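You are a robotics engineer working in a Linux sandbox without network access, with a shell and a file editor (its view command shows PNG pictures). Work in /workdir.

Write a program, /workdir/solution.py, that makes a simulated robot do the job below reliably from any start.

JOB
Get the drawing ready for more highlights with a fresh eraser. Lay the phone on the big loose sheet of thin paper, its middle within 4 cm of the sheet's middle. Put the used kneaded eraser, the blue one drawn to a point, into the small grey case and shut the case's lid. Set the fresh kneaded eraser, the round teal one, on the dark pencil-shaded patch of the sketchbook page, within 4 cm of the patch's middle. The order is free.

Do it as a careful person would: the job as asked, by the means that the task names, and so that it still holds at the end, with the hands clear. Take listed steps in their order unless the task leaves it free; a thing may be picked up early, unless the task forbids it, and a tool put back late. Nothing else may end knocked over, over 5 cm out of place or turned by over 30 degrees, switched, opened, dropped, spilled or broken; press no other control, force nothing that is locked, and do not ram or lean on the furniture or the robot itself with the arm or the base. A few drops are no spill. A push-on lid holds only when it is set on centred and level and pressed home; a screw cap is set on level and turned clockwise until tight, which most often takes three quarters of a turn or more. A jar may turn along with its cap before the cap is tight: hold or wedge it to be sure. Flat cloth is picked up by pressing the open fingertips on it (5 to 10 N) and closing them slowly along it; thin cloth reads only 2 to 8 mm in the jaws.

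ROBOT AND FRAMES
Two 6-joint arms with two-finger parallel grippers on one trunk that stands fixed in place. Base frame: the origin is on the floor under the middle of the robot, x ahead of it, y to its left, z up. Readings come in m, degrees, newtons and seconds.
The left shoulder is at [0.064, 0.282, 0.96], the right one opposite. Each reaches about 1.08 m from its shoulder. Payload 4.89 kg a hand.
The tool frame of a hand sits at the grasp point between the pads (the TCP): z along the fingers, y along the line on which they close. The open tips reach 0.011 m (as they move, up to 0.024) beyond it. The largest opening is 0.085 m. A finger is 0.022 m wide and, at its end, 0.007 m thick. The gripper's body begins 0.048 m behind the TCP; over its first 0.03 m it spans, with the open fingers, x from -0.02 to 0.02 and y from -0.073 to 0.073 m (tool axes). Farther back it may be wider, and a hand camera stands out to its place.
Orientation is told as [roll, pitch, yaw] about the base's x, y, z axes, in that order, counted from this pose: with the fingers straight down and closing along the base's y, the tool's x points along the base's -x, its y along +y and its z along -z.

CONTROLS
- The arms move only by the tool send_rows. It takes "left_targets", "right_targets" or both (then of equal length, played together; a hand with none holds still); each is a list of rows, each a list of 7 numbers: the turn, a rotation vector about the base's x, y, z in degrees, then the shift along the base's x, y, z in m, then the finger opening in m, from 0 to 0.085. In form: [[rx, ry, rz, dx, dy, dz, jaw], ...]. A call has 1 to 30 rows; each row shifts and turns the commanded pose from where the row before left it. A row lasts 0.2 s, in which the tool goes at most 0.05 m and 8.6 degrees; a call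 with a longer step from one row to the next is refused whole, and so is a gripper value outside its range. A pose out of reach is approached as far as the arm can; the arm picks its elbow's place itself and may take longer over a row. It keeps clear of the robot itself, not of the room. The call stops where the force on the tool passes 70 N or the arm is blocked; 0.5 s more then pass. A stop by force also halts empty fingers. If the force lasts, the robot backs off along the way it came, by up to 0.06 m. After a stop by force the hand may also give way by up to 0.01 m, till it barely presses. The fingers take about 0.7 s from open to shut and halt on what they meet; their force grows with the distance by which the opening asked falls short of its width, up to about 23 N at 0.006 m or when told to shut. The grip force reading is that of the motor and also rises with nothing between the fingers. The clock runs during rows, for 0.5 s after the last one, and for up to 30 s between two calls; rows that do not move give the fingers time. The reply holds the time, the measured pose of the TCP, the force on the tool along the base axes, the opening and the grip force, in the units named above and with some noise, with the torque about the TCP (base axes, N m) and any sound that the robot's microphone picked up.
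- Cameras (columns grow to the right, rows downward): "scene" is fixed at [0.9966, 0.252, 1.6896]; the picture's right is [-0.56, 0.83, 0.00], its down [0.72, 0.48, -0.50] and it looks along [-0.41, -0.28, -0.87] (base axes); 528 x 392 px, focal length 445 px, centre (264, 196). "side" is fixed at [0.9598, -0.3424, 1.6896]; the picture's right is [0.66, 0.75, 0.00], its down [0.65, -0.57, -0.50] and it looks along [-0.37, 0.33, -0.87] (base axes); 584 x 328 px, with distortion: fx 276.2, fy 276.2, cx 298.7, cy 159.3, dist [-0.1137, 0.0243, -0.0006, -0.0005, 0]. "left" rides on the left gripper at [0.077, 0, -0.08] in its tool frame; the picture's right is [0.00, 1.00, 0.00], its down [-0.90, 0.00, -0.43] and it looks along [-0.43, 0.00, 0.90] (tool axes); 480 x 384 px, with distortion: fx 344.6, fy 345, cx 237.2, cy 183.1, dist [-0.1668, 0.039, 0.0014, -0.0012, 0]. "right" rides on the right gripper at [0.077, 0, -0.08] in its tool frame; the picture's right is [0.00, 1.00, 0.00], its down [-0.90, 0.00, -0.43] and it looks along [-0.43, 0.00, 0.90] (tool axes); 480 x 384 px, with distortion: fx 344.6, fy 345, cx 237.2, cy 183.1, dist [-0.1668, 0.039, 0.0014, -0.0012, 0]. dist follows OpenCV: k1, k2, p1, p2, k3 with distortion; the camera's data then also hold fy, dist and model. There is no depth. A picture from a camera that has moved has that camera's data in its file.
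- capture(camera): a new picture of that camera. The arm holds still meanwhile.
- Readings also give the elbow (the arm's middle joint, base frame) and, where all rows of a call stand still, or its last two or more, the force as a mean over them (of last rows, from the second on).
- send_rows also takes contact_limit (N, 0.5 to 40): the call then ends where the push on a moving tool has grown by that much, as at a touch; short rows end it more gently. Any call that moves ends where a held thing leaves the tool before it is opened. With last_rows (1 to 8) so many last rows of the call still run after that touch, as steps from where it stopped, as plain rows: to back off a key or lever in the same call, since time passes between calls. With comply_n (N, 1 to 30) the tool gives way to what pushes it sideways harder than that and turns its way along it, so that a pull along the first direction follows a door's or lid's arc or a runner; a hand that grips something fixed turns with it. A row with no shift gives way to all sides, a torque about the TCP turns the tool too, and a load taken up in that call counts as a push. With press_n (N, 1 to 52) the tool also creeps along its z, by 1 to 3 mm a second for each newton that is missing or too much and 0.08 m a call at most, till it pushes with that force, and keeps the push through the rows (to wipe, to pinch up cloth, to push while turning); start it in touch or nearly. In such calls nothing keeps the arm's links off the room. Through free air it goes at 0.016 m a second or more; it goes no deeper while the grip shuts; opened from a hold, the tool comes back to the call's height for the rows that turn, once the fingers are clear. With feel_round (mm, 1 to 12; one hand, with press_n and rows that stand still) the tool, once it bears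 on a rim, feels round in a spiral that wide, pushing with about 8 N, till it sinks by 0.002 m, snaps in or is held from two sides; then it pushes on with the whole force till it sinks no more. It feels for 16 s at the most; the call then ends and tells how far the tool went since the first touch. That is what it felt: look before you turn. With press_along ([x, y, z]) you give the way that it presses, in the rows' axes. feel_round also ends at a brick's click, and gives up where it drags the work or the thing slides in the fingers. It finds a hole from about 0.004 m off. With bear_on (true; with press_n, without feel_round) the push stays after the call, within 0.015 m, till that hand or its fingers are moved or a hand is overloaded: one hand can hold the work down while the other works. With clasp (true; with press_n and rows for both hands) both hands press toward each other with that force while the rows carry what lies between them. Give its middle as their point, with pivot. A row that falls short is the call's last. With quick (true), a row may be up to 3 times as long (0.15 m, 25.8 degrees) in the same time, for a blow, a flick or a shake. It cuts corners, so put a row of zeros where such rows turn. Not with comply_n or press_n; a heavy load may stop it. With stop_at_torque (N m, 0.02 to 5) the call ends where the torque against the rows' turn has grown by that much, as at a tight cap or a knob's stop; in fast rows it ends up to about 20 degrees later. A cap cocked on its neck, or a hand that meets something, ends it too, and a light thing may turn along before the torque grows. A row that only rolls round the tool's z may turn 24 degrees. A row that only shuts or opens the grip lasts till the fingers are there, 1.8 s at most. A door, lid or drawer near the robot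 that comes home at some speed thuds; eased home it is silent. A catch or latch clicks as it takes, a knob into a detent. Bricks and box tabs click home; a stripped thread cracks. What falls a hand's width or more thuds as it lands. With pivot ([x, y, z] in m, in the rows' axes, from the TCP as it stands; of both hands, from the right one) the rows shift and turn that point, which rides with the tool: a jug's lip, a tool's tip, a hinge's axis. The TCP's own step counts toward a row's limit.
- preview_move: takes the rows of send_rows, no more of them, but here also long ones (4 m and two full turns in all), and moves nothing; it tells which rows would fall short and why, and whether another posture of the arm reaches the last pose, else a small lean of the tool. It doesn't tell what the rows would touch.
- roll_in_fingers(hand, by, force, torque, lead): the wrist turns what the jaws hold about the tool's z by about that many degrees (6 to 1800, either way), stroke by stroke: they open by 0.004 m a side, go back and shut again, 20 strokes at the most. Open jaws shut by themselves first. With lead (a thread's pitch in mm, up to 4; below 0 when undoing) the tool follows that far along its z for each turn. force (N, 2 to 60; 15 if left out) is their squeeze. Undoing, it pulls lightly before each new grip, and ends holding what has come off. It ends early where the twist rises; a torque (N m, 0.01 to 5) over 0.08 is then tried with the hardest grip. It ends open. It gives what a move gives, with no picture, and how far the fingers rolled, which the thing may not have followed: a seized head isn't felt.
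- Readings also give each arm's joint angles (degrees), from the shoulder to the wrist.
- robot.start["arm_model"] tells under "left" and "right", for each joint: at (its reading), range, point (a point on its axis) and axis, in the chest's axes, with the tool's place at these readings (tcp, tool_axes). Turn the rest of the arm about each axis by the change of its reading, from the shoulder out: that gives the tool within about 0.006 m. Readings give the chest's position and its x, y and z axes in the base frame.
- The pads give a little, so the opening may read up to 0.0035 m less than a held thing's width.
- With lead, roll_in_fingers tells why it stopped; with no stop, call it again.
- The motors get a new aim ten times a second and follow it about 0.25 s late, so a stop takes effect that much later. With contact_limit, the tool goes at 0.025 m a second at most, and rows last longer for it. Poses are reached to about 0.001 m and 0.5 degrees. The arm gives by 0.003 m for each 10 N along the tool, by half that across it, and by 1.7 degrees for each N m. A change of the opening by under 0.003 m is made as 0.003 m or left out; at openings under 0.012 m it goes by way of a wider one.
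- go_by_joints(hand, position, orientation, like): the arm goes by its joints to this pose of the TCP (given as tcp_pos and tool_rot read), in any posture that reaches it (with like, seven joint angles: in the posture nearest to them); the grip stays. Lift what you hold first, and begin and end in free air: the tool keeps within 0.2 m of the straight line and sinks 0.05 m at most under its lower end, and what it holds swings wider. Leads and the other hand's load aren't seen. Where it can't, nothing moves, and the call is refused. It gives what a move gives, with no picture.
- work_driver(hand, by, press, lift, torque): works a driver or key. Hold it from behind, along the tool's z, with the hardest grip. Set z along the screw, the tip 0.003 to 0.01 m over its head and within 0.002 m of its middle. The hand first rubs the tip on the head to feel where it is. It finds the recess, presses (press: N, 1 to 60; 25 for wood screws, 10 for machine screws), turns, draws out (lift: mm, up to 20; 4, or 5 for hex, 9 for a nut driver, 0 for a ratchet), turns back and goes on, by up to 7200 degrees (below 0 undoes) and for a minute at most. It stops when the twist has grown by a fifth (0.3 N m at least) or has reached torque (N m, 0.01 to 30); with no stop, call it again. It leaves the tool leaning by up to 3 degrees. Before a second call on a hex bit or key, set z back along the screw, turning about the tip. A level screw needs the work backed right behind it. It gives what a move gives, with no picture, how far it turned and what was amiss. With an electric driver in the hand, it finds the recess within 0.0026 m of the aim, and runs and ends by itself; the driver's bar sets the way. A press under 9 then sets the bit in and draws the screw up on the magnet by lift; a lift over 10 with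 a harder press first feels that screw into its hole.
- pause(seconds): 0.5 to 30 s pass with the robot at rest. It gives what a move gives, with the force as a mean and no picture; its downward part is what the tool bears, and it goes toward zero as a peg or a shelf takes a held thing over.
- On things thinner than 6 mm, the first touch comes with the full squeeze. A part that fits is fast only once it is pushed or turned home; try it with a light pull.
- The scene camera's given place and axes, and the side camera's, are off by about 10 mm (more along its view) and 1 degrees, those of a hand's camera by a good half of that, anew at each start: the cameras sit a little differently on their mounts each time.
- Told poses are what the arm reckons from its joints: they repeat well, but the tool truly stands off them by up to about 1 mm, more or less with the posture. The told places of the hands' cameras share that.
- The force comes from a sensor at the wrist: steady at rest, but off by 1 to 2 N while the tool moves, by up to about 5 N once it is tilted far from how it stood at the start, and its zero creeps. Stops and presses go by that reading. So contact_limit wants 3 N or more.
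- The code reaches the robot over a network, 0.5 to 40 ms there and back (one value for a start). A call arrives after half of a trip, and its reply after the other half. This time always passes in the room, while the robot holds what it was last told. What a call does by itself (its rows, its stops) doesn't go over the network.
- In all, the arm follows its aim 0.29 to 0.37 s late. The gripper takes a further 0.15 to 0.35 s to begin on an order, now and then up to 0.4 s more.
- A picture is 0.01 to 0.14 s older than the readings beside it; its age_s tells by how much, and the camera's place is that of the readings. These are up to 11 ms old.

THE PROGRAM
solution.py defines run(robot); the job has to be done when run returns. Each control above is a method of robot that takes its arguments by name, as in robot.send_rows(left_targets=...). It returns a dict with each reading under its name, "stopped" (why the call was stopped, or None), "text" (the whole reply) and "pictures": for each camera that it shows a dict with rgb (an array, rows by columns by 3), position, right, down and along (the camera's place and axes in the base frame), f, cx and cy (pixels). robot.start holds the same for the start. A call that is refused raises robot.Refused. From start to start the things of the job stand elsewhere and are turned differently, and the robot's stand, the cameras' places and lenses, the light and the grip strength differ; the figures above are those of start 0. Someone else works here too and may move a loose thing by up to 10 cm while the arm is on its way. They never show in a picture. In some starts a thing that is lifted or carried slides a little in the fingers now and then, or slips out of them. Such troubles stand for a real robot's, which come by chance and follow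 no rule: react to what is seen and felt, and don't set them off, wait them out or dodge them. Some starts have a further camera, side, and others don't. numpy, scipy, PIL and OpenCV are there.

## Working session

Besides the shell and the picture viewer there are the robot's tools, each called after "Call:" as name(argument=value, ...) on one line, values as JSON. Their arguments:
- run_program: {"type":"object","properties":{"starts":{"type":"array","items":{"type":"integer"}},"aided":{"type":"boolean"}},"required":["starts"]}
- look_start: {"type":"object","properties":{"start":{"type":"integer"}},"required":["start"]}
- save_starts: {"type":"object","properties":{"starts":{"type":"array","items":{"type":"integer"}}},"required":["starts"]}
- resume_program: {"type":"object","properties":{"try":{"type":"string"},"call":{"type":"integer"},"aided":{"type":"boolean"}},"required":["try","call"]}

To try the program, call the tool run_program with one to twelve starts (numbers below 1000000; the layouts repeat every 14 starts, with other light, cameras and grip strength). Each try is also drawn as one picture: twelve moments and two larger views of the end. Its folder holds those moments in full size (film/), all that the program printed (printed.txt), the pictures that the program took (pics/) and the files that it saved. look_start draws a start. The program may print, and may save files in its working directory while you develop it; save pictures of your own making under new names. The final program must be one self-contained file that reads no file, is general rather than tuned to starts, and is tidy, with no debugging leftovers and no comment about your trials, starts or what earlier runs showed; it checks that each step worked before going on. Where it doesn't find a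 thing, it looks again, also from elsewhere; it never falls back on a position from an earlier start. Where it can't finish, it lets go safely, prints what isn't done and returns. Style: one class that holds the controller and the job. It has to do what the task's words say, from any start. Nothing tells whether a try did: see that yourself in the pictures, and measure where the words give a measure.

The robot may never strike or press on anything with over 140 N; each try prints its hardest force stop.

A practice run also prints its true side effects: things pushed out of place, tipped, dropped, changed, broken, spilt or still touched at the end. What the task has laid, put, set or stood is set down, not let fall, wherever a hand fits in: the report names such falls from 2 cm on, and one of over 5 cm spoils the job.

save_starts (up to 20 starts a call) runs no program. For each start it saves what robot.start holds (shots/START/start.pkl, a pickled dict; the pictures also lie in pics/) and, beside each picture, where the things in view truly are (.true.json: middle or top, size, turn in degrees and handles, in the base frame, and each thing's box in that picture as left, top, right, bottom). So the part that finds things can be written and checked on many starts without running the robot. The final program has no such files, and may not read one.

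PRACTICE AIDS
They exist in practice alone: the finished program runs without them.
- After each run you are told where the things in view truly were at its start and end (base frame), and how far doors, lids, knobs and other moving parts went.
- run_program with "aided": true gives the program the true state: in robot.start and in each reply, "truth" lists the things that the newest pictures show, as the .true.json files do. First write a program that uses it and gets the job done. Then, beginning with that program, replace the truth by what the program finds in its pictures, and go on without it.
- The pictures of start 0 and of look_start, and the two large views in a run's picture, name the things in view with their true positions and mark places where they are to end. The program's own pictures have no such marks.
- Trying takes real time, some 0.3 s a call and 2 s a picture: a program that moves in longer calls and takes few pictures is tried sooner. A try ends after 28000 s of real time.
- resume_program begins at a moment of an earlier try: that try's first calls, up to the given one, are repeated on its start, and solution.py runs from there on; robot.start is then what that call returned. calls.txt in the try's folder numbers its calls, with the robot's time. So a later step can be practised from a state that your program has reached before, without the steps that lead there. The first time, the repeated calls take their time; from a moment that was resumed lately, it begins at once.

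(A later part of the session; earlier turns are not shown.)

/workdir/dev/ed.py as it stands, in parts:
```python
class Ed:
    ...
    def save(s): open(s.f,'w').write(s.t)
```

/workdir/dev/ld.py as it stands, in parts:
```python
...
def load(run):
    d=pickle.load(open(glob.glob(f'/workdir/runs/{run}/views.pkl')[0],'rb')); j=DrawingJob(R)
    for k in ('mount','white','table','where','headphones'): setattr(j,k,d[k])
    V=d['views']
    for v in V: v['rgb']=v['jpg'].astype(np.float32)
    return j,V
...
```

Call:
run_program(starts=[400,401,402,403,404,405,406,407,408,409,410,411])

```text
start 400: the program ran to its end; ended at 205 s after 143 calls; force stops 0; side effects: none; picture: runs/028_start400/film.png
truly, at the start (base frame, m): mobile phone middle [0.699, -0.084, 0.771], turned -91.0 degrees; sketchbook middle [0.814, -0.101, 0.763], turned -91.0 degrees; pointed kneaded eraser middle [0.695, -0.216, 0.772]; eraser case middle [0.476, 0.096, 0.773], turned 177.0 degrees; eraser case lid middle [0.474, 0.054, 0.812], turned to 120.0 degrees (shut 0.0, open 120.0); round kneaded eraser middle [0.896, 0.178, 0.769]; phone power key middle [0.71, -0.123, 0.771], slid to -0.0 (shut 0.0, open 0.001); phone volume key middle [0.738, -0.124, 0.771], slid to -0.0 (shut 0.0, open 0.001); plain ear cup middle [0.63, 0.199, 0.801], turned to 0.0 degrees (shut 0.0, open 95.0); folding headphones middle [0.668, 0.212, 0.784], turned -90.0 degrees; keyed ear cup middle [0.722, 0.22, 0.8], turned to 0.0 degrees (shut 0.0, open 95.0); white eraser chip middle [0.666, 0.152, 0.762], turned -90.0 degrees; thin paper sheet middle [0.81, -0.045, 0.765], its own corners [[0.605, 0.108, 0.764], [0.585, -0.168, 0.765], [1.022, -0.199, 0.765], [1.014,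 0.08, 0.765]], 100% lying open
truly, at the end (base frame, m): mobile phone middle [0.812, -0.046, 0.771], turned -91.0 degrees; sketchbook middle [0.814, -0.101, 0.763], turned -91.0 degrees; pointed kneaded eraser middle [0.477, 0.096, 0.769]; eraser case middle [0.476, 0.096, 0.773], turned 177.0 degrees; eraser case lid middle [0.476, 0.099, 0.787], turned to -0.0 degrees (shut 0.0, open 120.0); round kneaded eraser middle [0.702, -0.219, 0.774]
truly, parts that move: eraser case lid turns from 0 (shut) to 120 (open) degrees: 120 at the start, -0 to 120 on the way, -0 at the end; phone power key slides from 0 (shut) to 1 (open) mm: -0 at the start, -0 to -0 on the way, -0 at the end; phone volume key slides from 0 (shut) to 1 (open) mm: -0 at the start, -0 to -0 on the way, -0 at the end; plain ear cup turns from 0 (shut) to 95 (open) degrees: 0 at the start, 0 to 0 on the way, 0 at the end; keyed ear cup turns from 0 (shut) to 95 (open) degrees: 0 at the start, 0 to 0 on the way, 0 at the end; headphones power key slides from 0 (shut) to 1 (open) mm: -0 at the start, -0 to -0 on the way, -0 at the end
All done.

start 401: the program ran to its end; ended at 238 s after 155 calls; force stops 0; side effects: eraser case was pushed out of place; picture: runs/028_start401/film.png
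truly, at the start (base frame, m): mobile phone middle [0.649, -0.034, 0.771], turned -91.0 degrees; sketchbook middle [0.764, -0.051, 0.763], turned -91.0 degrees; pointed kneaded eraser middle [0.645, -0.166, 0.772]; eraser case middle [0.281, -0.158, 0.773], turned 143.0 degrees; eraser case lid middle [0.256, -0.192, 0.812], turned to 120.0 degrees (shut 0.0, open 120.0); round kneaded eraser middle [0.846, 0.229, 0.769]; headphones power key middle [0.652, 0.261, 0.831], slid to -0.0 (shut 0.0, open 0.001); plain ear cup middle [0.58, 0.249, 0.801], turned to 0.0 degrees (shut 0.0, open 95.0); keyed ear cup middle [0.672, 0.271, 0.8], turned to 0.0 degrees (shut 0.0, open 95.0); folding headphones middle [0.618, 0.262, 0.784], turned -90.0 degrees; white eraser chip middle [0.616, 0.202, 0.762], turned -90.0 degrees; clear wrapper middle [0.852, 0.233, 0.761], its own corners [[0.836, 0.252, 0.76], [0.827, 0.214, 0.76], [0.869, 0.215, 0.761], [0.873, 0.256, 0.762]], 100% lying open; thin paper sheet middle [0.76, 0.005, 0.765], its own corners [[0.554, 0.159, 0.764], [0.535, -0.118, 0.765], [0.972, -0.149, 0.765], [0.964, 0.13, 0.765]], 100% lying open; plain wooden pencil middle [0.889, 0.174, 0.763], turned 175.0 degrees; phone volume key middle [0.688, -0.073, 0.771], slid to -0.0 (shut 0.0, open 0.001)
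truly, at the end (base frame, m): mobile phone middle [0.762, 0.006, 0.771], turned -91.0 degrees; sketchbook middle [0.764, -0.051, 0.763], turned -91.0 degrees; pointed kneaded eraser middle [0.321, -0.106, 0.769]; eraser case middle [0.319, -0.107, 0.773], turned 143.0 degrees; eraser case lid middle [0.321, -0.105, 0.787], turned to -0.0 degrees (shut 0.0, open 120.0); round kneaded eraser middle [0.65, -0.166, 0.774]; folding headphones middle [0.618, 0.262, 0.784], turned -90.0 degrees; plain ear cup middle [0.58, 0.249, 0.801], turned to 0.0 degrees (shut 0.0, open 95.0); keyed ear cup middle [0.672, 0.271, 0.8], turned to 0.0 degrees (shut 0.0, open 95.0)
truly, parts that move: eraser case lid turns from 0 (shut) to 120 (open) degrees: 120 at the start, -0 to 120 on the way, -0 at the end; headphones power key slides from 0 (shut) to 1 (open) mm: -0 at the start, -0 to -0 on the way, -0 at the end; plain ear cup turns from 0 (shut) to 95 (open) degrees: 0 at the start, 0 to 0 on the way, 0 at the end; keyed ear cup turns from 0 (shut) to 95 (open) degrees: 0 at the start, 0 to 0 on the way, 0 at the end; phone volume key slides from 0 (shut) to 1 (open) mm: -0 at the start, -0 to -0 on the way, -0 at the end; phone power key slides from 0 (shut) to 1 (open) mm: -0 at the start, -0 to -0 on the way, -0 at the end
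All done.

start 402: the program ran to its end; ended at 211 s after 143 calls; force stops 0; side effects: none; picture: runs/028_start402/film.png
truly, at the start (base frame, m): mobile phone middle [0.699, -0.084, 0.771], turned -91.0 degrees; sketchbook middle [0.814, -0.101, 0.763], turned -91.0 degrees; pointed kneaded eraser middle [0.695, -0.216, 0.772]; eraser case middle [0.456, 0.223, 0.773], turned -174.0 degrees; eraser case lid middle [0.461, 0.181, 0.812], turned to 120.0 degrees (shut 0.0, open 120.0); round kneaded eraser middle [0.896, 0.178, 0.769]; headphones power key middle [0.702, 0.211, 0.831], slid to -0.0 (shut 0.0, open 0.001); keyed ear cup middle [0.722, 0.22, 0.8], turned to 0.0 degrees (shut 0.0, open 95.0); folding headphones middle [0.668, 0.212, 0.784], turned -90.0 degrees; plain ear cup middle [0.63, 0.199, 0.801], turned to 0.0 degrees (shut 0.0, open 95.0); phone volume key middle [0.738, -0.124, 0.771], slid to -0.0 (shut 0.0, open 0.001); white eraser chip middle [0.666, 0.152, 0.762], turned -90.0 degrees; clear wrapper middle [0.902, 0.183, 0.761], its own corners [[0.886, 0.202, 0.76], [0.877, 0.164, 0.76], [0.919, 0.165, 0.761], [0.924, 0.206, 0.762]], 100% lying open; thin paper sheet middle [0.81, -0.045, 0.765], its own corners [[0.605, 0.108, 0.764], [0.585, -0.168, 0.765], [1.022, -0.199, 0.765], [1.014, 0.08, 0.765]], 100% lying open; plain wooden pencil middle [0.939, 0.124, 0.763], turned 175.0 degrees; wooden tool tray middle [0.9, 0.53, 0.769], turned -90.0 degrees
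truly, at the end (base frame, m): mobile phone middle [0.813, -0.046, 0.771], turned -91.0 degrees; sketchbook middle [0.814, -0.101, 0.763], turned -91.0 degrees; pointed kneaded eraser middle [0.456, 0.223, 0.769]; eraser case middle [0.456, 0.224, 0.773], turned -174.0 degrees; eraser case lid middle [0.456, 0.226, 0.787], turned to -0.0 degrees (shut 0.0, open 120.0); round kneaded eraser middle [0.703, -0.219, 0.774]
truly, parts that move: eraser case lid turns from 0 (shut) to 120 (open) degrees: 120 at the start, -0 to 120 on the way, -0 at the end; headphones power key slides from 0 (shut) to 1 (open) mm: -0 at the start, -0 to -0 on the way, -0 at the end; keyed ear cup turns from 0 (shut) to 95 (open) degrees: 0 at the start, 0 to 0 on the way, 0 at the end; plain ear cup turns from 0 (shut) to 95 (open) degrees: 0 at the start, 0 to 0 on the way, 0 at the end; phone volume key slides from 0 (shut) to 1 (open) mm: -0 at the start, -0 to -0 on the way, -0 at the end; phone power key slides from 0 (shut) to 1 (open) mm: -0 at the start, -0 to -0 on the way, -0 at the end
All done.

start 403: the program ran to its end; ended at 197 s after 145 calls; force stops 0; side effects: none; picture: runs/028_start403/film.png
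truly, at the start (base frame, m): mobile phone middle [0.649, -0.084, 0.771], turned -91.0 degrees; sketchbook middle [0.764, -0.101, 0.763], turned -91.0 degrees; pointed kneaded eraser middle [0.645, -0.216, 0.772]; eraser case middle [0.296, -0.087, 0.773], turned -63.0 degrees; eraser case lid middle [0.333, -0.068, 0.812], turned to 120.0 degrees (shut 0.0, open 120.0); round kneaded eraser middle [0.846, 0.178, 0.769]; headphones power key middle [0.652, 0.211, 0.831], slid to -0.0 (shut 0.0, open 0.001); plain ear cup middle [0.58, 0.199, 0.801], turned to 0.0 degrees (shut 0.0, open 95.0); keyed ear cup middle [0.672, 0.22, 0.8], turned to 0.0 degrees (shut 0.0, open 95.0); folding headphones middle [0.618, 0.212, 0.784], turned -90.0 degrees; white eraser chip middle [0.616, 0.152, 0.762], turned -90.0 degrees; clear wrapper middle [0.852, 0.183, 0.761], its own corners [[0.836, 0.202, 0.76], [0.827, 0.164, 0.76], [0.869, 0.165, 0.761], [0.874, 0.206, 0.762]], 100% lying open; thin paper sheet middle [0.76, -0.045, 0.765], its own corners [[0.555, 0.108, 0.764], [0.535, -0.168, 0.765], [0.972, -0.199, 0.765], [0.964, 0.08, 0.765]], 100% lying open; phone power key middle [0.66, -0.123, 0.771], slid to -0.0 (shut 0.0, open 0.001); plain wooden pencil middle [0.889, 0.124, 0.763], turned 175.0 degrees; phone volume key middle [0.688, -0.124, 0.771], slid to -0.0 (shut 0.0, open 0.001)
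truly, at the end (base frame, m): mobile phone middle [0.762, -0.044, 0.771], turned -91.0 degrees; sketchbook middle [0.764, -0.101, 0.763], turned -91.0 degrees; pointed kneaded eraser middle [0.297, -0.087, 0.769]; eraser case middle [0.295, -0.087, 0.773], turned -63.0 degrees; eraser case lid middle [0.293, -0.088, 0.787], turned to -0.0 degrees (shut 0.0, open 120.0); round kneaded eraser middle [0.65, -0.218, 0.774]; folding headphones middle [0.618, 0.212, 0.784], turned -90.0 degrees; plain ear cup middle [0.58, 0.199, 0.801], turned to 0.0 degrees (shut 0.0, open 95.0)
truly, parts that move: eraser case lid turns from 0 (shut) to 120 (open) degrees: 120 at the start, -0 to 120 on the way, -0 at the end; headphones power key slides from 0 (shut) to 1 (open) mm: -0 at the start, -0 to -0 on the way, -0 at the end; plain ear cup turns from 0 (shut) to 95 (open) degrees: 0 at the start, 0 to 0 on the way, 0 at the end; keyed ear cup turns from 0 (shut) to 95 (open) degrees: 0 at the start, 0 to 0 on the way, 0 at the end; phone power key slides from 0 (shut) to 1 (open) mm: -0 at the start, -0 to -0 on the way, -0 at the end; phone volume key slides from 0 (shut) to 1 (open) mm: -0 at the start, -0 to -0 on the way, -0 at the end
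All done.

start 404: the program ran to its end; ended at 227 s after 151 calls; force stops 0; side effects: none; picture: runs/028_start404/film.png
truly, at the start (base frame, m): mobile phone middle [0.649, -0.084, 0.771], turned -91.0 degrees; sketchbook middle [0.764, -0.101, 0.763], turned -91.0 degrees; pointed kneaded eraser middle [0.645, -0.216, 0.772]; eraser case middle [0.418, 0.119, 0.773], turned 111.0 degrees; eraser case lid middle [0.379, 0.104, 0.812], turned to 120.0 degrees (shut 0.0, open 120.0); round kneaded eraser middle [0.846, 0.178, 0.769]; headphones power key middle [0.652, 0.211, 0.831], slid to -0.0 (shut 0.0, open 0.001); plain ear cup middle [0.58, 0.199, 0.801], turned to 0.0 degrees (shut 0.0, open 95.0); keyed ear cup middle [0.672, 0.22, 0.8], turned to 0.0 degrees (shut 0.0, open 95.0); folding headphones middle [0.618, 0.212, 0.784], turned -90.0 degrees; white eraser chip middle [0.616, 0.152, 0.762], turned -90.0 degrees; phone volume key middle [0.688, -0.124, 0.771], slid to -0.0 (shut 0.0, open 0.001); clear wrapper middle [0.852, 0.183, 0.761], its own corners [[0.836, 0.202, 0.76], [0.827, 0.164, 0.76], [0.869, 0.165, 0.761], [0.874, 0.206, 0.762]], 100% lying open; thin paper sheet middle [0.76, -0.045, 0.765], its own corners [[0.555, 0.108, 0.764], [0.535, -0.168, 0.765], [0.972, -0.199, 0.765], [0.964, 0.08, 0.765]], 100% lying open; plain wooden pencil middle [0.889, 0.124, 0.763], turned 175.0 degrees
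truly, at the end (base frame, m): mobile phone middle [0.763, -0.045, 0.771], turned -91.0 degrees; sketchbook middle [0.764, -0.101, 0.763], turned -91.0 degrees; pointed kneaded eraser middle [0.418, 0.12, 0.769]; eraser case middle [0.419, 0.119, 0.773], turned 111.0 degrees; eraser case lid middle [0.421, 0.12, 0.787], turned to -0.0 degrees (shut 0.0, open 120.0); round kneaded eraser middle [0.652, -0.218, 0.774]; folding headphones middle [0.618, 0.212, 0.784], turned -90.0 degrees
truly, parts that move: eraser case lid turns from 0 (shut) to 120 (open) degrees: 120 at the start, -0 to 120 on the way, -0 at the end; headphones power key slides from 0 (shut) to 1 (open) mm: -0 at the start, -0 to -0 on the way, -0 at the end; plain ear cup turns from 0 (shut) to 95 (open) degrees: 0 at the start, 0 to 0 on the way, 0 at the end; keyed ear cup turns from 0 (shut) to 95 (open) degrees: 0 at the start, 0 to 0 on the way, 0 at the end; phone volume key slides from 0 (shut) to 1 (open) mm: -0 at the start, -0 to -0 on the way, -0 at the end; phone power key slides from 0 (shut) to 1 (open) mm: -0 at the start, -0 to -0 on the way, -0 at the end
All done.

start 405: the program ran to its end; ended at 196 s after 147 calls; force stops 0; side effects: none; picture: runs/028_start405/film.png
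truly, at the start (base frame, m): mobile phone middle [0.699, -0.134, 0.771], turned -91.0 degrees; sketchbook middle [0.814, -0.151, 0.763], turned -91.0 degrees; pointed kneaded eraser middle [0.695, -0.266, 0.772]; eraser case middle [0.429, -0.174, 0.773], turned -45.0 degrees; eraser case lid middle [0.459, -0.144, 0.812], turned to 120.0 degrees (shut 0.0, open 120.0); round kneaded eraser middle [0.896, 0.129, 0.769]; plain ear cup middle [0.63, 0.149, 0.801], turned to 0.0 degrees (shut 0.0, open 95.0); folding headphones middle [0.668, 0.162, 0.784], turned -90.0 degrees; keyed ear cup middle [0.722, 0.171, 0.8], turned to 0.0 degrees (shut 0.0, open 95.0); white eraser chip middle [0.666, 0.102, 0.762], turned -90.0 degrees; phone power key middle [0.71, -0.173, 0.771], slid to -0.0 (shut 0.0, open 0.001); phone volume key middle [0.738, -0.173, 0.771], slid to -0.0 (shut 0.0, open 0.001)
truly, at the end (base frame, m): mobile phone middle [0.812, -0.094, 0.771], turned -91.0 degrees; sketchbook middle [0.814, -0.151, 0.763], turned -91.0 degrees; pointed kneaded eraser middle [0.429, -0.174, 0.769]; eraser case middle [0.429, -0.174, 0.773], turned -45.0 degrees; eraser case lid middle [0.427, -0.176, 0.787], turned to -0.0 degrees (shut 0.0, open 120.0); round kneaded eraser middle [0.703, -0.269, 0.774]
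truly, parts that move: eraser case lid turns from 0 (shut) to 120 (open) degrees: 120 at the start, -0 to 120 on the way, -0 at the end; plain ear cup turns from 0 (shut) to 95 (open) degrees: 0 at the start, 0 to 0 on the way, 0 at the end; keyed ear cup turns from 0 (shut) to 95 (open) degrees: 0 at the start, 0 to 0 on the way, 0 at the end; phone power key slides from 0 (shut) to 1 (open) mm: -0 at the start, -0 to -0 on the way, -0 at the end; phone volume key slides from 0 (shut) to 1 (open) mm: -0 at the start, -0 to -0 on the way, -0 at the end; headphones power key slides from 0 (shut) to 1 (open) mm: -0 at the start, -0 to -0 on the way, -0 at the end
All done.

start 406: the program ran to its end; ended at 225 s after 161 calls; force stops 0; side effects: none; picture: runs/028_start406/film.png
truly, at the start (base frame, m): mobile phone middle [0.563, -0.118, 0.771], turned -87.0 degrees; sketchbook middle [0.679, -0.126, 0.763], turned -86.0 degrees; pointed kneaded eraser middle [0.57, -0.249, 0.772]; eraser case middle [0.413, 0.1, 0.773], turned 1.0 degrees; eraser case lid middle [0.412, 0.142, 0.812], turned to 120.0 degrees (shut 0.0, open 120.0); round kneaded eraser middle [0.846, 0.178, 0.769]; plain ear cup middle [0.58, 0.199, 0.801], turned to 0.0 degrees (shut 0.0, open 95.0); headphones power key middle [0.652, 0.211, 0.831], slid to -0.0 (shut 0.0, open 0.001); folding headphones middle [0.618, 0.212, 0.784], turned -90.0 degrees; keyed ear cup middle [0.672, 0.22, 0.8], turned to 0.0 degrees (shut 0.0, open 95.0); phone volume key middle [0.605, -0.154, 0.771], slid to -0.0 (shut 0.0, open 0.001); phone power key middle [0.577, -0.155, 0.771], slid to -0.0 (shut 0.0, open 0.001); thin paper sheet middle [0.671, -0.07, 0.765], its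 own corners [[0.454, 0.067, 0.764], [0.457, -0.211, 0.765], [0.895, -0.206, 0.765], [0.864, 0.071, 0.765]], 100% lying open; clear wrapper middle [0.852, 0.183, 0.761], its own corners [[0.836, 0.202, 0.76], [0.827, 0.164, 0.76], [0.869, 0.165, 0.761], [0.874, 0.206, 0.762]], 100% lying open
truly, at the end (base frame, m): mobile phone middle [0.672, -0.07, 0.771], turned -87.0 degrees; sketchbook middle [0.679, -0.126, 0.763], turned -86.0 degrees; pointed kneaded eraser middle [0.414, 0.103, 0.769]; eraser case middle [0.413, 0.099, 0.773], turned 1.0 degrees; eraser case lid middle [0.413, 0.097, 0.787], turned to -0.0 degrees (shut 0.0, open 120.0); round kneaded eraser middle [0.576, -0.251, 0.774]; folding headphones middle [0.618, 0.212, 0.784], turned -90.0 degrees; plain ear cup middle [0.58, 0.199, 0.801], turned to 0.0 degrees (shut 0.0, open 95.0)
truly, parts that move: eraser case lid turns from 0 (shut) to 120 (open) degrees: 120 at the start, -0 to 120 on the way, -0 at the end; plain ear cup turns from 0 (shut) to 95 (open) degrees: 0 at the start, 0 to 0 on the way, 0 at the end; headphones power key slides from 0 (shut) to 1 (open) mm: -0 at the start, -0 to -0 on the way, -0 at the end; keyed ear cup turns from 0 (shut) to 95 (open) degrees: 0 at the start, 0 to 0 on the way, 0 at the end; phone volume key slides from 0 (shut) to 1 (open) mm: -0 at the start, -0 to -0 on the way, -0 at the end; phone power key slides from 0 (shut) to 1 (open) mm: -0 at the start, -0 to -0 on the way, -0 at the end
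Setback: stopped in row 5 (right hand): the held thing left the tool; the commanded pose is now the measured one
All done.

start 407: the program ran to its end; ended at 200 s after 140 calls; force stops 0; side effects: none; picture: runs/028_start407/film.png
truly, at the start (base frame, m): mobile phone middle [0.649, -0.084, 0.771], turned -91.0 degrees; sketchbook middle [0.764, -0.101, 0.763], turned -91.0 degrees; pointed kneaded eraser middle [0.645, -0.216, 0.772]; eraser case middle [0.414, -0.041, 0.773], turned -141.0 degrees; eraser case lid middle [0.44, -0.074, 0.812], turned to 120.0 degrees (shut 0.0, open 120.0); round kneaded eraser middle [0.846, 0.178, 0.769]; headphones power key middle [0.652, 0.211, 0.831], slid to -0.0 (shut 0.0, open 0.001); plain ear cup middle [0.58, 0.199, 0.801], turned to 0.0 degrees (shut 0.0, open 95.0); keyed ear cup middle [0.672, 0.22, 0.8], turned to 0.0 degrees (shut 0.0, open 95.0); folding headphones middle [0.618, 0.212, 0.784], turned -90.0 degrees; white eraser chip middle [0.616, 0.152, 0.762], turned -90.0 degrees; phone power key middle [0.66, -0.123, 0.771], slid to -0.0 (shut 0.0, open 0.001); phone volume key middle [0.688, -0.124, 0.771], slid to -0.0 (shut 0.0, open 0.001); thin paper sheet middle [0.76, -0.045, 0.765], its own corners [[0.555, 0.108, 0.764], [0.535, -0.168, 0.765], [0.972, -0.199, 0.765], [0.964, 0.08, 0.765]], 100% lying open; clear wrapper middle [0.852, 0.183, 0.761], its own corners [[0.836, 0.202, 0.76], [0.827, 0.164, 0.76], [0.869, 0.165, 0.761], [0.874, 0.206, 0.762]], 100% lying open; plain wooden pencil middle [0.889, 0.124, 0.763], turned 175.0 degrees
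truly, at the end (base frame, m): mobile phone middle [0.763, -0.045, 0.771], turned -91.0 degrees; sketchbook middle [0.764, -0.101, 0.763], turned -91.0 degrees; pointed kneaded eraser middle [0.415, -0.042, 0.769]; eraser case middle [0.414, -0.041, 0.773], turned -141.0 degrees; eraser case lid middle [0.412, -0.039, 0.787], turned to -0.0 degrees (shut 0.0, open 120.0); round kneaded eraser middle [0.651, -0.219, 0.774]; folding headphones middle [0.618, 0.212, 0.784], turned -90.0 degrees
truly, parts that move: eraser case lid turns from 0 (shut) to 120 (open) degrees: 120 at the start, -0 to 120 on the way, -0 at the end; headphones power key slides from 0 (shut) to 1 (open) mm: -0 at the start, -0 to -0 on the way, -0 at the end; plain ear cup turns from 0 (shut) to 95 (open) degrees: 0 at the start, 0 to 0 on the way, 0 at the end; keyed ear cup turns from 0 (shut) to 95 (open) degrees: 0 at the start, 0 to 0 on the way, 0 at the end; phone power key slides from 0 (shut) to 1 (open) mm: -0 at the start, -0 to -0 on the way, -0 at the end; phone volume key slides from 0 (shut) to 1 (open) mm: -0 at the start, -0 to -0 on the way, -0 at the end
All done.

start 408: the program ran to its end; ended at 214 s after 143 calls; force stops 0; side effects: none; picture: runs/028_start408/film.png
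truly, at the start (base frame, m): mobile phone middle [0.687, -0.089, 0.771], turned -91.0 degrees; sketchbook middle [0.802, -0.107, 0.763], turned -91.0 degrees; pointed kneaded eraser middle [0.683, -0.221, 0.772]; eraser case middle [0.407, 0.134, 0.773], turned 142.0 degrees; eraser case lid middle [0.381, 0.101, 0.812], turned to 120.0 degrees (shut 0.0, open 120.0); round kneaded eraser middle [0.846, 0.178, 0.769]; headphones power key middle [0.652, 0.211, 0.831], slid to -0.0 (shut 0.0, open 0.001); plain ear cup middle [0.58, 0.199, 0.801], turned to 0.0 degrees (shut 0.0, open 95.0); folding headphones middle [0.618, 0.212, 0.784], turned -90.0 degrees; keyed ear cup middle [0.672, 0.22, 0.8], turned to 0.0 degrees (shut 0.0, open 95.0); phone volume key middle [0.726, -0.128, 0.771], slid to -0.0 (shut 0.0, open 0.001); thin paper sheet middle [0.799, -0.05, 0.765], its own corners [[0.593, 0.104, 0.764], [0.573, -0.173, 0.765], [1.01, -0.205, 0.765], [1.003, 0.074, 0.765]], 100% lying open
truly, at the end (base frame, m): mobile phone middle [0.803, -0.051, 0.771], turned -91.0 degrees; sketchbook middle [0.802, -0.107, 0.763], turned -91.0 degrees; pointed kneaded eraser middle [0.408, 0.136, 0.769]; eraser case middle [0.408, 0.135, 0.773], turned 142.0 degrees; eraser case lid middle [0.409, 0.137, 0.787], turned to -0.0 degrees (shut 0.0, open 120.0); round kneaded eraser middle [0.69, -0.222, 0.774]; folding headphones middle [0.618, 0.212, 0.784], turned -90.0 degrees; plain ear cup middle [0.58, 0.199, 0.801], turned to 0.0 degrees (shut 0.0, open 95.0)
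truly, parts that move: eraser case lid turns from 0 (shut) to 120 (open) degrees: 120 at the start, -0 to 120 on the way, -0 at the end; headphones power key slides from 0 (shut) to 1 (open) mm: -0 at the start, -0 to -0 on the way, -0 at the end; plain ear cup turns from 0 (shut) to 95 (open) degrees: 0 at the start, 0 to 0 on the way, 0 at the end; keyed ear cup turns from 0 (shut) to 95 (open) degrees: 0 at the start, 0 to 0 on the way, 0 at the end; phone volume key slides from 0 (shut) to 1 (open) mm: -0 at the start, -0 to -0 on the way, -0 at the end; phone power key slides from 0 (shut) to 1 (open) mm: -0 at the start, -0 to -0 on the way, -0 at the end
All done.

start 409: the program ran to its end; ended at 204 s after 143 calls; force stops 0; side effects: none; picture: runs/028_start409/film.png
truly, at the start (base frame, m): mobile phone middle [0.699, -0.084, 0.771], turned -91.0 degrees; sketchbook middle [0.814, -0.101, 0.763], turned -91.0 degrees; pointed kneaded eraser middle [0.695, -0.216, 0.772]; eraser case middle [0.473, -0.111, 0.773], turned 159.0 degrees; eraser case lid middle [0.458, -0.15, 0.812], turned to 120.0 degrees (shut 0.0, open 120.0); round kneaded eraser middle [0.896, 0.178, 0.769]; plain ear cup middle [0.63, 0.199, 0.801], turned to 0.0 degrees (shut 0.0, open 95.0); folding headphones middle [0.668, 0.212, 0.784], turned -90.0 degrees; keyed ear cup middle [0.722, 0.22, 0.8], turned to 0.0 degrees (shut 0.0, open 95.0); white eraser chip middle [0.666, 0.152, 0.762], turned -90.0 degrees; thin paper sheet middle [0.81, -0.045, 0.765], its own corners [[0.605, 0.108, 0.764], [0.585, -0.168, 0.765], [1.022, -0.199, 0.765], [1.014, 0.08, 0.765]], 100% lying open
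truly, at the end (base frame, m): mobile phone middle [0.813, -0.046, 0.771], turned -91.0 degrees; sketchbook middle [0.814, -0.101, 0.763], turned -91.0 degrees; pointed kneaded eraser middle [0.474, -0.111, 0.769]; eraser case middle [0.473, -0.111, 0.773], turned 159.0 degrees; eraser case lid middle [0.474, -0.109, 0.787], turned to -0.0 degrees (shut 0.0, open 120.0); round kneaded eraser middle [0.704, -0.219, 0.774]
truly, parts that move: eraser case lid turns from 0 (shut) to 120 (open) degrees: 120 at the start, -0 to 120 on the way, -0 at the end; plain ear cup turns from 0 (shut) to 95 (open) degrees: 0 at the start, 0 to 0 on the way, 0 at the end; keyed ear cup turns from 0 (shut) to 95 (open) degrees: 0 at the start, 0 to 0 on the way, 0 at the end; phone power key slides from 0 (shut) to 1 (open) mm: -0 at the start, -0 to -0 on the way, -0 at the end; phone volume key slides from 0 (shut) to 1 (open) mm: -0 at the start, -0 to -0 on the way, -0 at the end; headphones power key slides from 0 (shut) to 1 (open) mm: -0 at the start, -0 to -0 on the way, -0 at the end
All done.

start 410: the program ran to its end; ended at 207 s after 146 calls; force stops 0; side effects: none; picture: runs/028_start410/film.png
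truly, at the start (base frame, m): mobile phone middle [0.649, -0.084, 0.771], turned -91.0 degrees; sketchbook middle [0.764, -0.101, 0.763], turned -91.0 degrees; pointed kneaded eraser middle [0.645, -0.216, 0.772]; eraser case middle [0.372, 0.009, 0.773], turned 24.0 degrees; eraser case lid middle [0.355, 0.047, 0.812], turned to 120.0 degrees (shut 0.0, open 120.0); round kneaded eraser middle [0.846, 0.178, 0.769]; headphones power key middle [0.652, 0.211, 0.831], slid to -0.0 (shut 0.0, open 0.001); plain ear cup middle [0.58, 0.199, 0.801], turned to 0.0 degrees (shut 0.0, open 95.0); phone power key middle [0.66, -0.123, 0.771], slid to -0.0 (shut 0.0, open 0.001); keyed ear cup middle [0.672, 0.22, 0.8], turned to 0.0 degrees (shut 0.0, open 95.0); phone volume key middle [0.688, -0.124, 0.771], slid to -0.0 (shut 0.0, open 0.001); folding headphones middle [0.618, 0.212, 0.784], turned -90.0 degrees; white eraser chip middle [0.616, 0.152, 0.762], turned -90.0 degrees; thin paper sheet middle [0.76, -0.045, 0.765], its own corners [[0.555, 0.108, 0.764], [0.535, -0.168, 0.765], [0.972, -0.199, 0.765], [0.964, 0.08, 0.765]], 100% lying open; clear wrapper middle [0.852, 0.183, 0.761], its own corners [[0.836, 0.202, 0.76], [0.827, 0.164, 0.76], [0.869, 0.165, 0.761], [0.874, 0.206, 0.762]], 100% lying open; plain wooden pencil middle [0.889, 0.124, 0.763], turned 175.0 degrees
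truly, at the end (base frame, m): mobile phone middle [0.763, -0.046, 0.771], turned -91.0 degrees; sketchbook middle [0.764, -0.101, 0.763], turned -91.0 degrees; pointed kneaded eraser middle [0.373, 0.008, 0.769]; eraser case middle [0.372, 0.009, 0.773], turned 24.0 degrees; eraser case lid middle [0.373, 0.006, 0.787], turned to -0.0 degrees (shut 0.0, open 120.0); round kneaded eraser middle [0.65, -0.218, 0.774]; folding headphones middle [0.618, 0.212, 0.784], turned -90.0 degrees
truly, parts that move: eraser case lid turns from 0 (shut) to 120 (open) degrees: 120 at the start, -0 to 120 on the way, -0 at the end; headphones power key slides from 0 (shut) to 1 (open) mm: -0 at the start, -0 to -0 on the way, -0 at the end; plain ear cup turns from 0 (shut) to 95 (open) degrees: 0 at the start, 0 to 0 on the way, 0 at the end; phone power key slides from 0 (shut) to 1 (open) mm: -0 at the start, -0 to -0 on the way, -0 at the end; keyed ear cup turns from 0 (shut) to 95 (open) degrees: 0 at the start, 0 to 0 on the way, 0 at the end; phone volume key slides from 0 (shut) to 1 (open) mm: -0 at the start, -0 to -0 on the way, -0 at the end
All done.

start 411: the program ran to its end; ended at 200 s after 141 calls; force stops 0; side effects: none; picture: runs/028_start411/film.png
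truly, at the start (base frame, m): mobile phone middle [0.649, -0.084, 0.771], turned -91.0 degrees; sketchbook middle [0.764, -0.101, 0.763], turned -91.0 degrees; pointed kneaded eraser middle [0.645, -0.216, 0.772]; eraser case middle [0.363, 0.15, 0.773], turned -10.0 degrees; eraser case lid middle [0.37, 0.191, 0.812], turned to 120.0 degrees (shut 0.0, open 120.0); round kneaded eraser middle [0.846, 0.178, 0.769]; headphones power key middle [0.652, 0.211, 0.831], slid to -0.0 (shut 0.0, open 0.001); plain ear cup middle [0.58, 0.199, 0.801], turned to 0.0 degrees (shut 0.0, open 95.0); folding headphones middle [0.618, 0.212, 0.784], turned -90.0 degrees; keyed ear cup middle [0.672, 0.22, 0.8], turned to 0.0 degrees (shut 0.0, open 95.0); phone volume key middle [0.688, -0.124, 0.771], slid to -0.0 (shut 0.0, open 0.001); white eraser chip middle [0.616, 0.152, 0.762], turned -90.0 degrees; thin paper sheet middle [0.76, -0.045, 0.765], its own corners [[0.555, 0.108, 0.764], [0.535, -0.168, 0.765], [0.972, -0.199, 0.765], [0.964, 0.08, 0.765]], 100% lying open
truly, at the end (base frame, m): mobile phone middle [0.761, -0.044, 0.771], turned -91.0 degrees; sketchbook middle [0.764, -0.101, 0.763], turned -91.0 degrees; pointed kneaded eraser middle [0.364, 0.15, 0.769]; eraser case middle [0.363, 0.149, 0.773], turned -7.0 degrees; eraser case lid middle [0.363, 0.147, 0.787], turned to -0.0 degrees (shut 0.0, open 120.0); round kneaded eraser middle [0.652, -0.217, 0.774]; folding headphones middle [0.618, 0.212, 0.784], turned -90.0 degrees; plain ear cup middle [0.58, 0.199, 0.801], turned to 0.0 degrees (shut 0.0, open 95.0)
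truly, parts that move: eraser case lid turns from 0 (shut) to 120 (open) degrees: 120 at the start, -0 to 120 on the way, -0 at the end; headphones power key slides from 0 (shut) to 1 (open) mm: -0 at the start, -0 to -0 on the way, -0 at the end; plain ear cup turns from 0 (shut) to 95 (open) degrees: 0 at the start, 0 to 0 on the way, 0 at the end; keyed ear cup turns from 0 (shut) to 95 (open) degrees: 0 at the start, 0 to 0 on the way, 0 at the end; phone volume key slides from 0 (shut) to 1 (open) mm: -0 at the start, -0 to -0 on the way, -0 at the end; phone power key slides from 0 (shut) to 1 (open) mm: -0 at the start, -0 to -0 on the way, -0 at the end
Setback: stopped in row 3 (right hand): the held thing left the tool; the commanded pose is now the measured one
All done.
```

View /workdir/runs/028_start401/film.png

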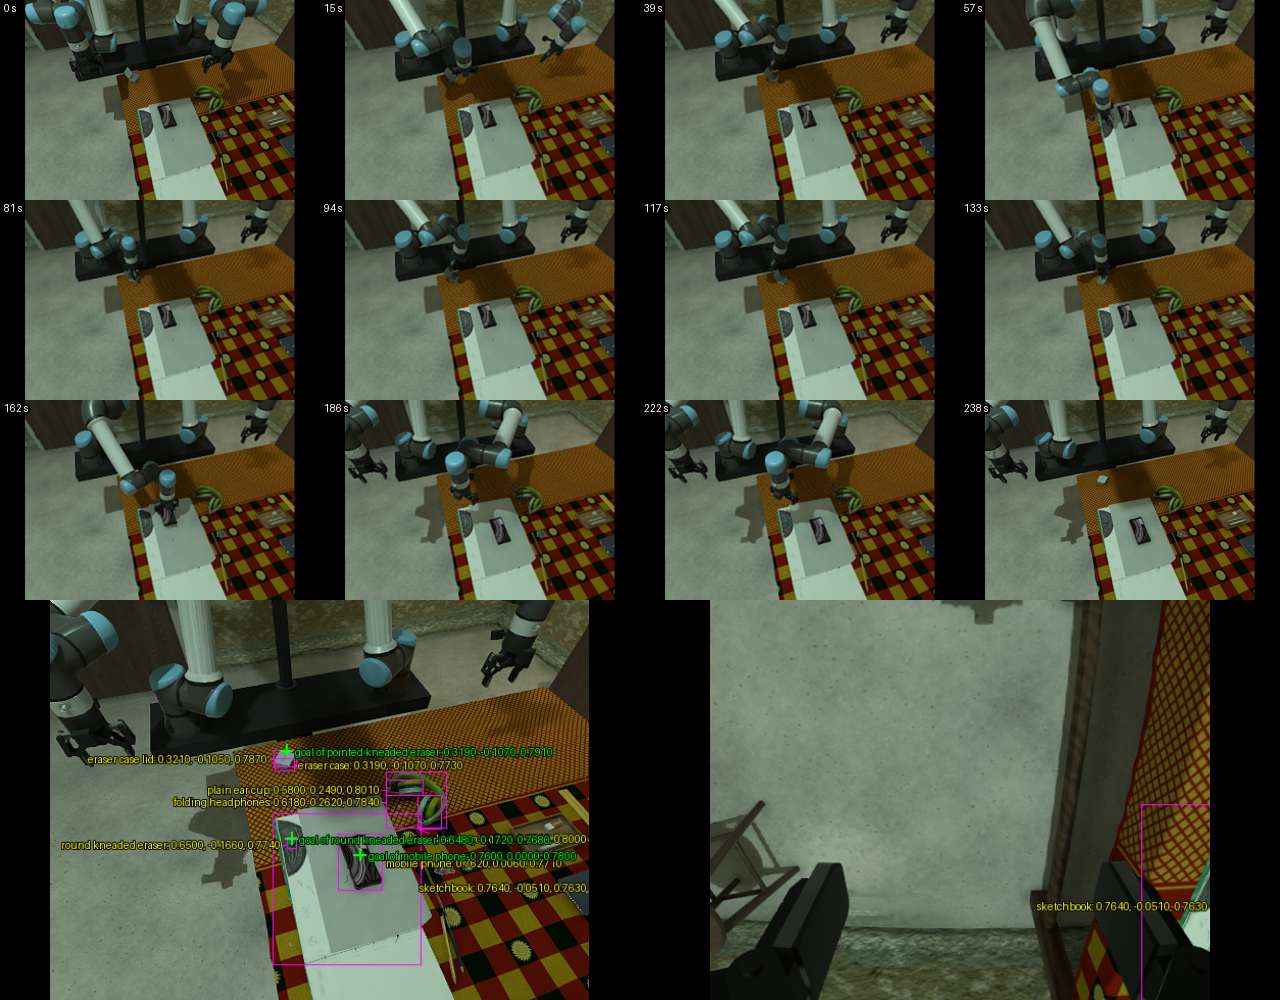

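```bash
cd /workdir/runs/028_start401; ls; ls pics | grep png | tr '\n' ' '; echo; cut -c1-260 calls.txt | sed -n 55,110p
```

```text
calls.txt
film
film.png
pics
printed.txt
solution.py
000_left.png 000_right.png 000_scene.png 000_side.png 002_left.png 003_right.png 005_left.png 006_right.png 009_left.png 010_right.png 012_left.png 013_right.png 016_left.png 017_right.png 019_left.png 020_right.png 023_left.png 024_right.png 026_left.png 027_right.png 033_right.png 036_right.png 041_right.png 045_right.png 053_right.png 058_right.png 061_right.png 072_right.png 075_right.png 080_right.png 088_right.png 091_right.png 096_right.png 104_right.png 108_right.png 111_right.png 115_right.png 118_right.png 132_right.png 138_left.png 142_left.png 145_left.png 149_left.png 156_left.png 168_left.png 171_left.png 175_left.png 179_left.png 
55 84.6 s send_rows
56 87.2 s send_rows
57 89.0 s send_rows
58 89.0 s preview_move
59 94.1 s send_rows
60 94.1 s capture
61 94.4 s preview_move
62 95.7 s send_rows
63 95.7 s capture
64 96.0 s preview_move
65 101.4 s send_rows
66 102.9 s send_rows
67 102.9 s capture
68 108.2 s send_rows
69 109.8 s send_rows
70 111.5 s send_rows
71 111.5 s preview_move
72 116.8 s send_rows
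73 116.8 s capture
74 117.5 s preview_move
75 119.0 s send_rows
76 119.0 s capture
77 119.8 s preview_move
78 125.1 s send_rows
79 127.0 s send_rows
80 127.0 s capture
81 132.5 s send_rows
82 136.2 s send_rows
83 137.9 s send_rows
84 137.9 s preview_move
85 143.2 s send_rows
86 143.2 s capture
87 144.0 s preview_move
88 144.1 s preview_move
89 147.3 s send_rows
90 147.4 s capture
91 147.7 s preview_move
92 149.9 s send_rows
93 150.0 s capture
94 150.1 s preview_move
95 152.4 s send_rows
96 152.4 s capture
97 156.1 s send_rows
98 157.3 s send_rows
99 157.4 s capture
100 160.0 s send_rows
101 161.8 s send_rows
102 161.9 s preview_move
103 165.4 s send_rows
104 168.1 s send_rows
105 169.8 s send_rows
106 172.3 s send_rows
107 174.0 s send_rows
108 174.0 s preview_move
109 174.0 s preview_move
110 176.5 s send_rows
```

```bash
cd /workdir/runs/028_start401; python3 - <<'E'
from PIL import Image, ImageDraw
import json
ids=['036','061','072','075','080','088','091','096','104']
W=Image.new('RGB',(480*3,384*3))
for k,i in enumerate(ids):
    im=Image.open(f'pics/{i}_right.png').convert('RGB'); ImageDraw.Draw(im).text((4,4),i,fill=(255,255,0))
    W.paste(im,(480*(k%3),384*(k//3)))
    d=json.load(open(f'pics/{i}_right.json')); print(i,d.get('position'),d.get('along'))
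W.save('/workdir/dev/a.png')
E
cat /workdir/dev/debug.py
```

```text
036 [0.6337, -0.1442, 0.9765] [0.0456, -0.0882, -0.995]
061 [0.275, -0.0811, 0.9056] [0.0327, -0.4276, -0.9033]
072 [0.2649, -0.1764, 0.9978] [0.0645, 0.0729, -0.9953]
075 [0.2659, -0.1745, 0.9971] [0.0617, 0.0651, -0.996]
080 [0.308, -0.2015, 0.9373] [-0.4159, -0.114, -0.9023]
088 [0.267, -0.1765, 0.9965] [0.0674, 0.076, -0.9948]
091 [0.3044, -0.1243, 0.9975] [0.0562, 0.0706, -0.9959]
096 [0.3463, -0.1541, 0.925] [-0.4216, -0.0959, -0.9017]
104 [0.3034, -0.1255, 0.9963] [0.0627, 0.0793, -0.9949]


# ======== development only ========
import pickle as _pk, traceback as _tb, time as _tm
NAMES={'phone':'mobile phone','case':'eraser case','used eraser':'pointed kneaded eraser','fresh eraser':'round kneaded eraser'}
def _f(a,k=1000,n=1): return '['+' '.join(f'{x*k:.{n}f}' for x in np.ravel(a))+']'
class Spy:
    def __init__(s,r,job): s._r=r; s._j=job; s.start=r.start; s.Refused=r.Refused; s.n=0
    def __getattr__(s,k):
        f=getattr(s._r,k)
        def g(**kw):
            rep=f(**kw); s.n+=1
            for t in rep.get('truth') or []: s._j.T[t['name']]=t
            if 'heard' in rep.get('text',''): s._j.log('HEARD',rep['text'][rep['text'].index('heard'):][:60].split('\n')[0])
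            if k=='preview_move' and 'fall short' in rep['text']: s._j.log('preview',rep['text'][:150])
            return rep
        return g
class Dbg(DrawingJob):
    def __init__(s,robot):
        s.T={}; s.lines=[]; s.views=[]; s.fits=[]
        DrawingJob.__init__(s,Spy(robot,s))
    def log(s,*a): s.lines.append(f"{s.state['time_s']:6.1f} #{s.robot.n} "+' '.join(map(str,a)))
    def err(s,name,pose):
        t=s.T.get(NAMES.get(name))
        if t is None or pose is None: return ''
        e=f" err {_f(pose[:2]-t['centre'][:2])}"
        if 'yaw' in t: e+=f" {s.nearest(pose[2]-t['yaw']-90*(name=='phone'),0):.1f}"
        return e
    def capture(s,hand):
        v=super().capture(hand); v['T']=dict(s.T); v['n']=s.robot.n
        s.views.append({**v,'jpg':v['rgb'].astype(np.uint8),'rgb':None}); return v
    def refine(s,*a,**k):
        r=super().refine(*a,**k); s.fits.append(r); return r
    def detect(s,name,views,centre,half):
        s.fits=[]; ok=super().detect(name,views,centre,half); p=s.where[name] if ok else None
        extra=' q '+_f(sorted([f[1] for f in s.fits])[::-1][:3],1,2) if s.fits else ''
        if name in ERASERS: extra=' '.join(_f(b['traits']*[100,1000,1000],1,0)+f"{b['ragged']:.2f}" for v in views for b in s.blobs(name,v,0.011) if ok and s.apart(b['pose'],p)<0.012)
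        s.log('detect',name,s.hand[0],len(views),None if p is None else _f(p[:2],1,3)+_f(p[2:],1,0),s.err(name,p),extra); return ok
    def unmoved(s,name):
        s.fits=[]; ok=super().unmoved(name); last=s.where[name]
        if s.fits: x=f"q {s.fits[0][1]:.2f} d {_f(s.fits[0][0][:2]-last[:2])} {_f(s.fits[0][0][2:]-last[2:],1)}"+s.err(name,s.fits[0][0])
        else: x=' '.join(_f(b['pose'][:2]-last[:2])+_f(b['traits'][1:]) for b in s.blobs(name,s.view,0.012) if s.apart(b['pose'],last)<0.03)
        s.log('unmoved',name,ok,x); return ok
    def held_outline(s):
        o=DrawingJob.held_outline(s)
        if s.view.get('logged') is None:
            s.view['logged']=1; t=s.T.get(NAMES[s.load]); p=s.view['pose']
            s.log('held',None if o is None else _f(o.min(0))+_f(o.max(0)),'F',s.state[s.hand+'_grasp_force'],'true '+_f((np.array(t['centre'])-p[:3])@s.turn(p[5])) if t else '')
        return o
    def feel(s,*a,**k):
        r=super().feel(*a,**k); st=s.state['stopped']
        s.log('feel',r,f"tips {s.tip_height(s.pose())*1000:.1f} lean {_f(s.pose()[3:5],1,0)} yaw {s.pose()[5]:.0f}",'' if not st or 'changed by as much' in st else st); return r
    def grip(s,o):
        super().grip(o); s.log('grip',f'{o*1000:.1f}',s.state[s.hand+'_width'],s.state[s.hand+'_grasp_force'])
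    def settled_grip(s):
        f=super().settled_grip(); s.log('grip settled',round(f,2)); return f
    def lift(s):
        try: super().lift()
        finally: s.log('grip lifted',s.load,s.state[s.hand+'_grasp_force'])
    def carry(s,g):
        try: super().carry(g)
        finally: s.log('grip carried',s.load,s.state[s.hand+'_grasp_force'])
    def way_into_case(s,o):
        p=super().way_into_case(o); s.log('way twist',f"{(p[5]-s.where['case'][2])%360:.0f} yaw {p[5]:.0f} off",_f((p[:2]-s.where['case'][:2])@s.turn(s.where['case'][2],2))); return p
    def fit_mount(s,views,c):
        r=super().fit_mount(views,c); s.log('mount',views[0]['hand'],r,_f(np.degrees(s.mount[views[0]['hand']][:3]),1,2),_f(s.mount[views[0]['hand']][3:]),f'{s.table:.4f}'); return r
    def tried(s,action,*a):
        def g(*a):
            try: r=action(*a)
            except Exception as e:
                s.log('TROUBLE',action.__name__,repr(e)[:260],'' if isinstance(e,RuntimeError) else _tb.format_exc()[-900:]); raise
            s.log('==',action.__name__,r); return r
        return super().tried(g,*a)
def run(robot):
    j=Dbg(robot); t=_tm.process_time()
    try: j.run()
    finally:
        j.log('cpu',round(_tm.process_time()-t),'pictures',len(j.views))
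        open('log.txt','w').write('\n'.join(j.lines)+'\n')
        _pk.dump(dict(views=j.views,mount=j.mount,white=j.white,table=j.table,where=j.where,headphones=j.headphones),open('views.pkl','wb'))
```

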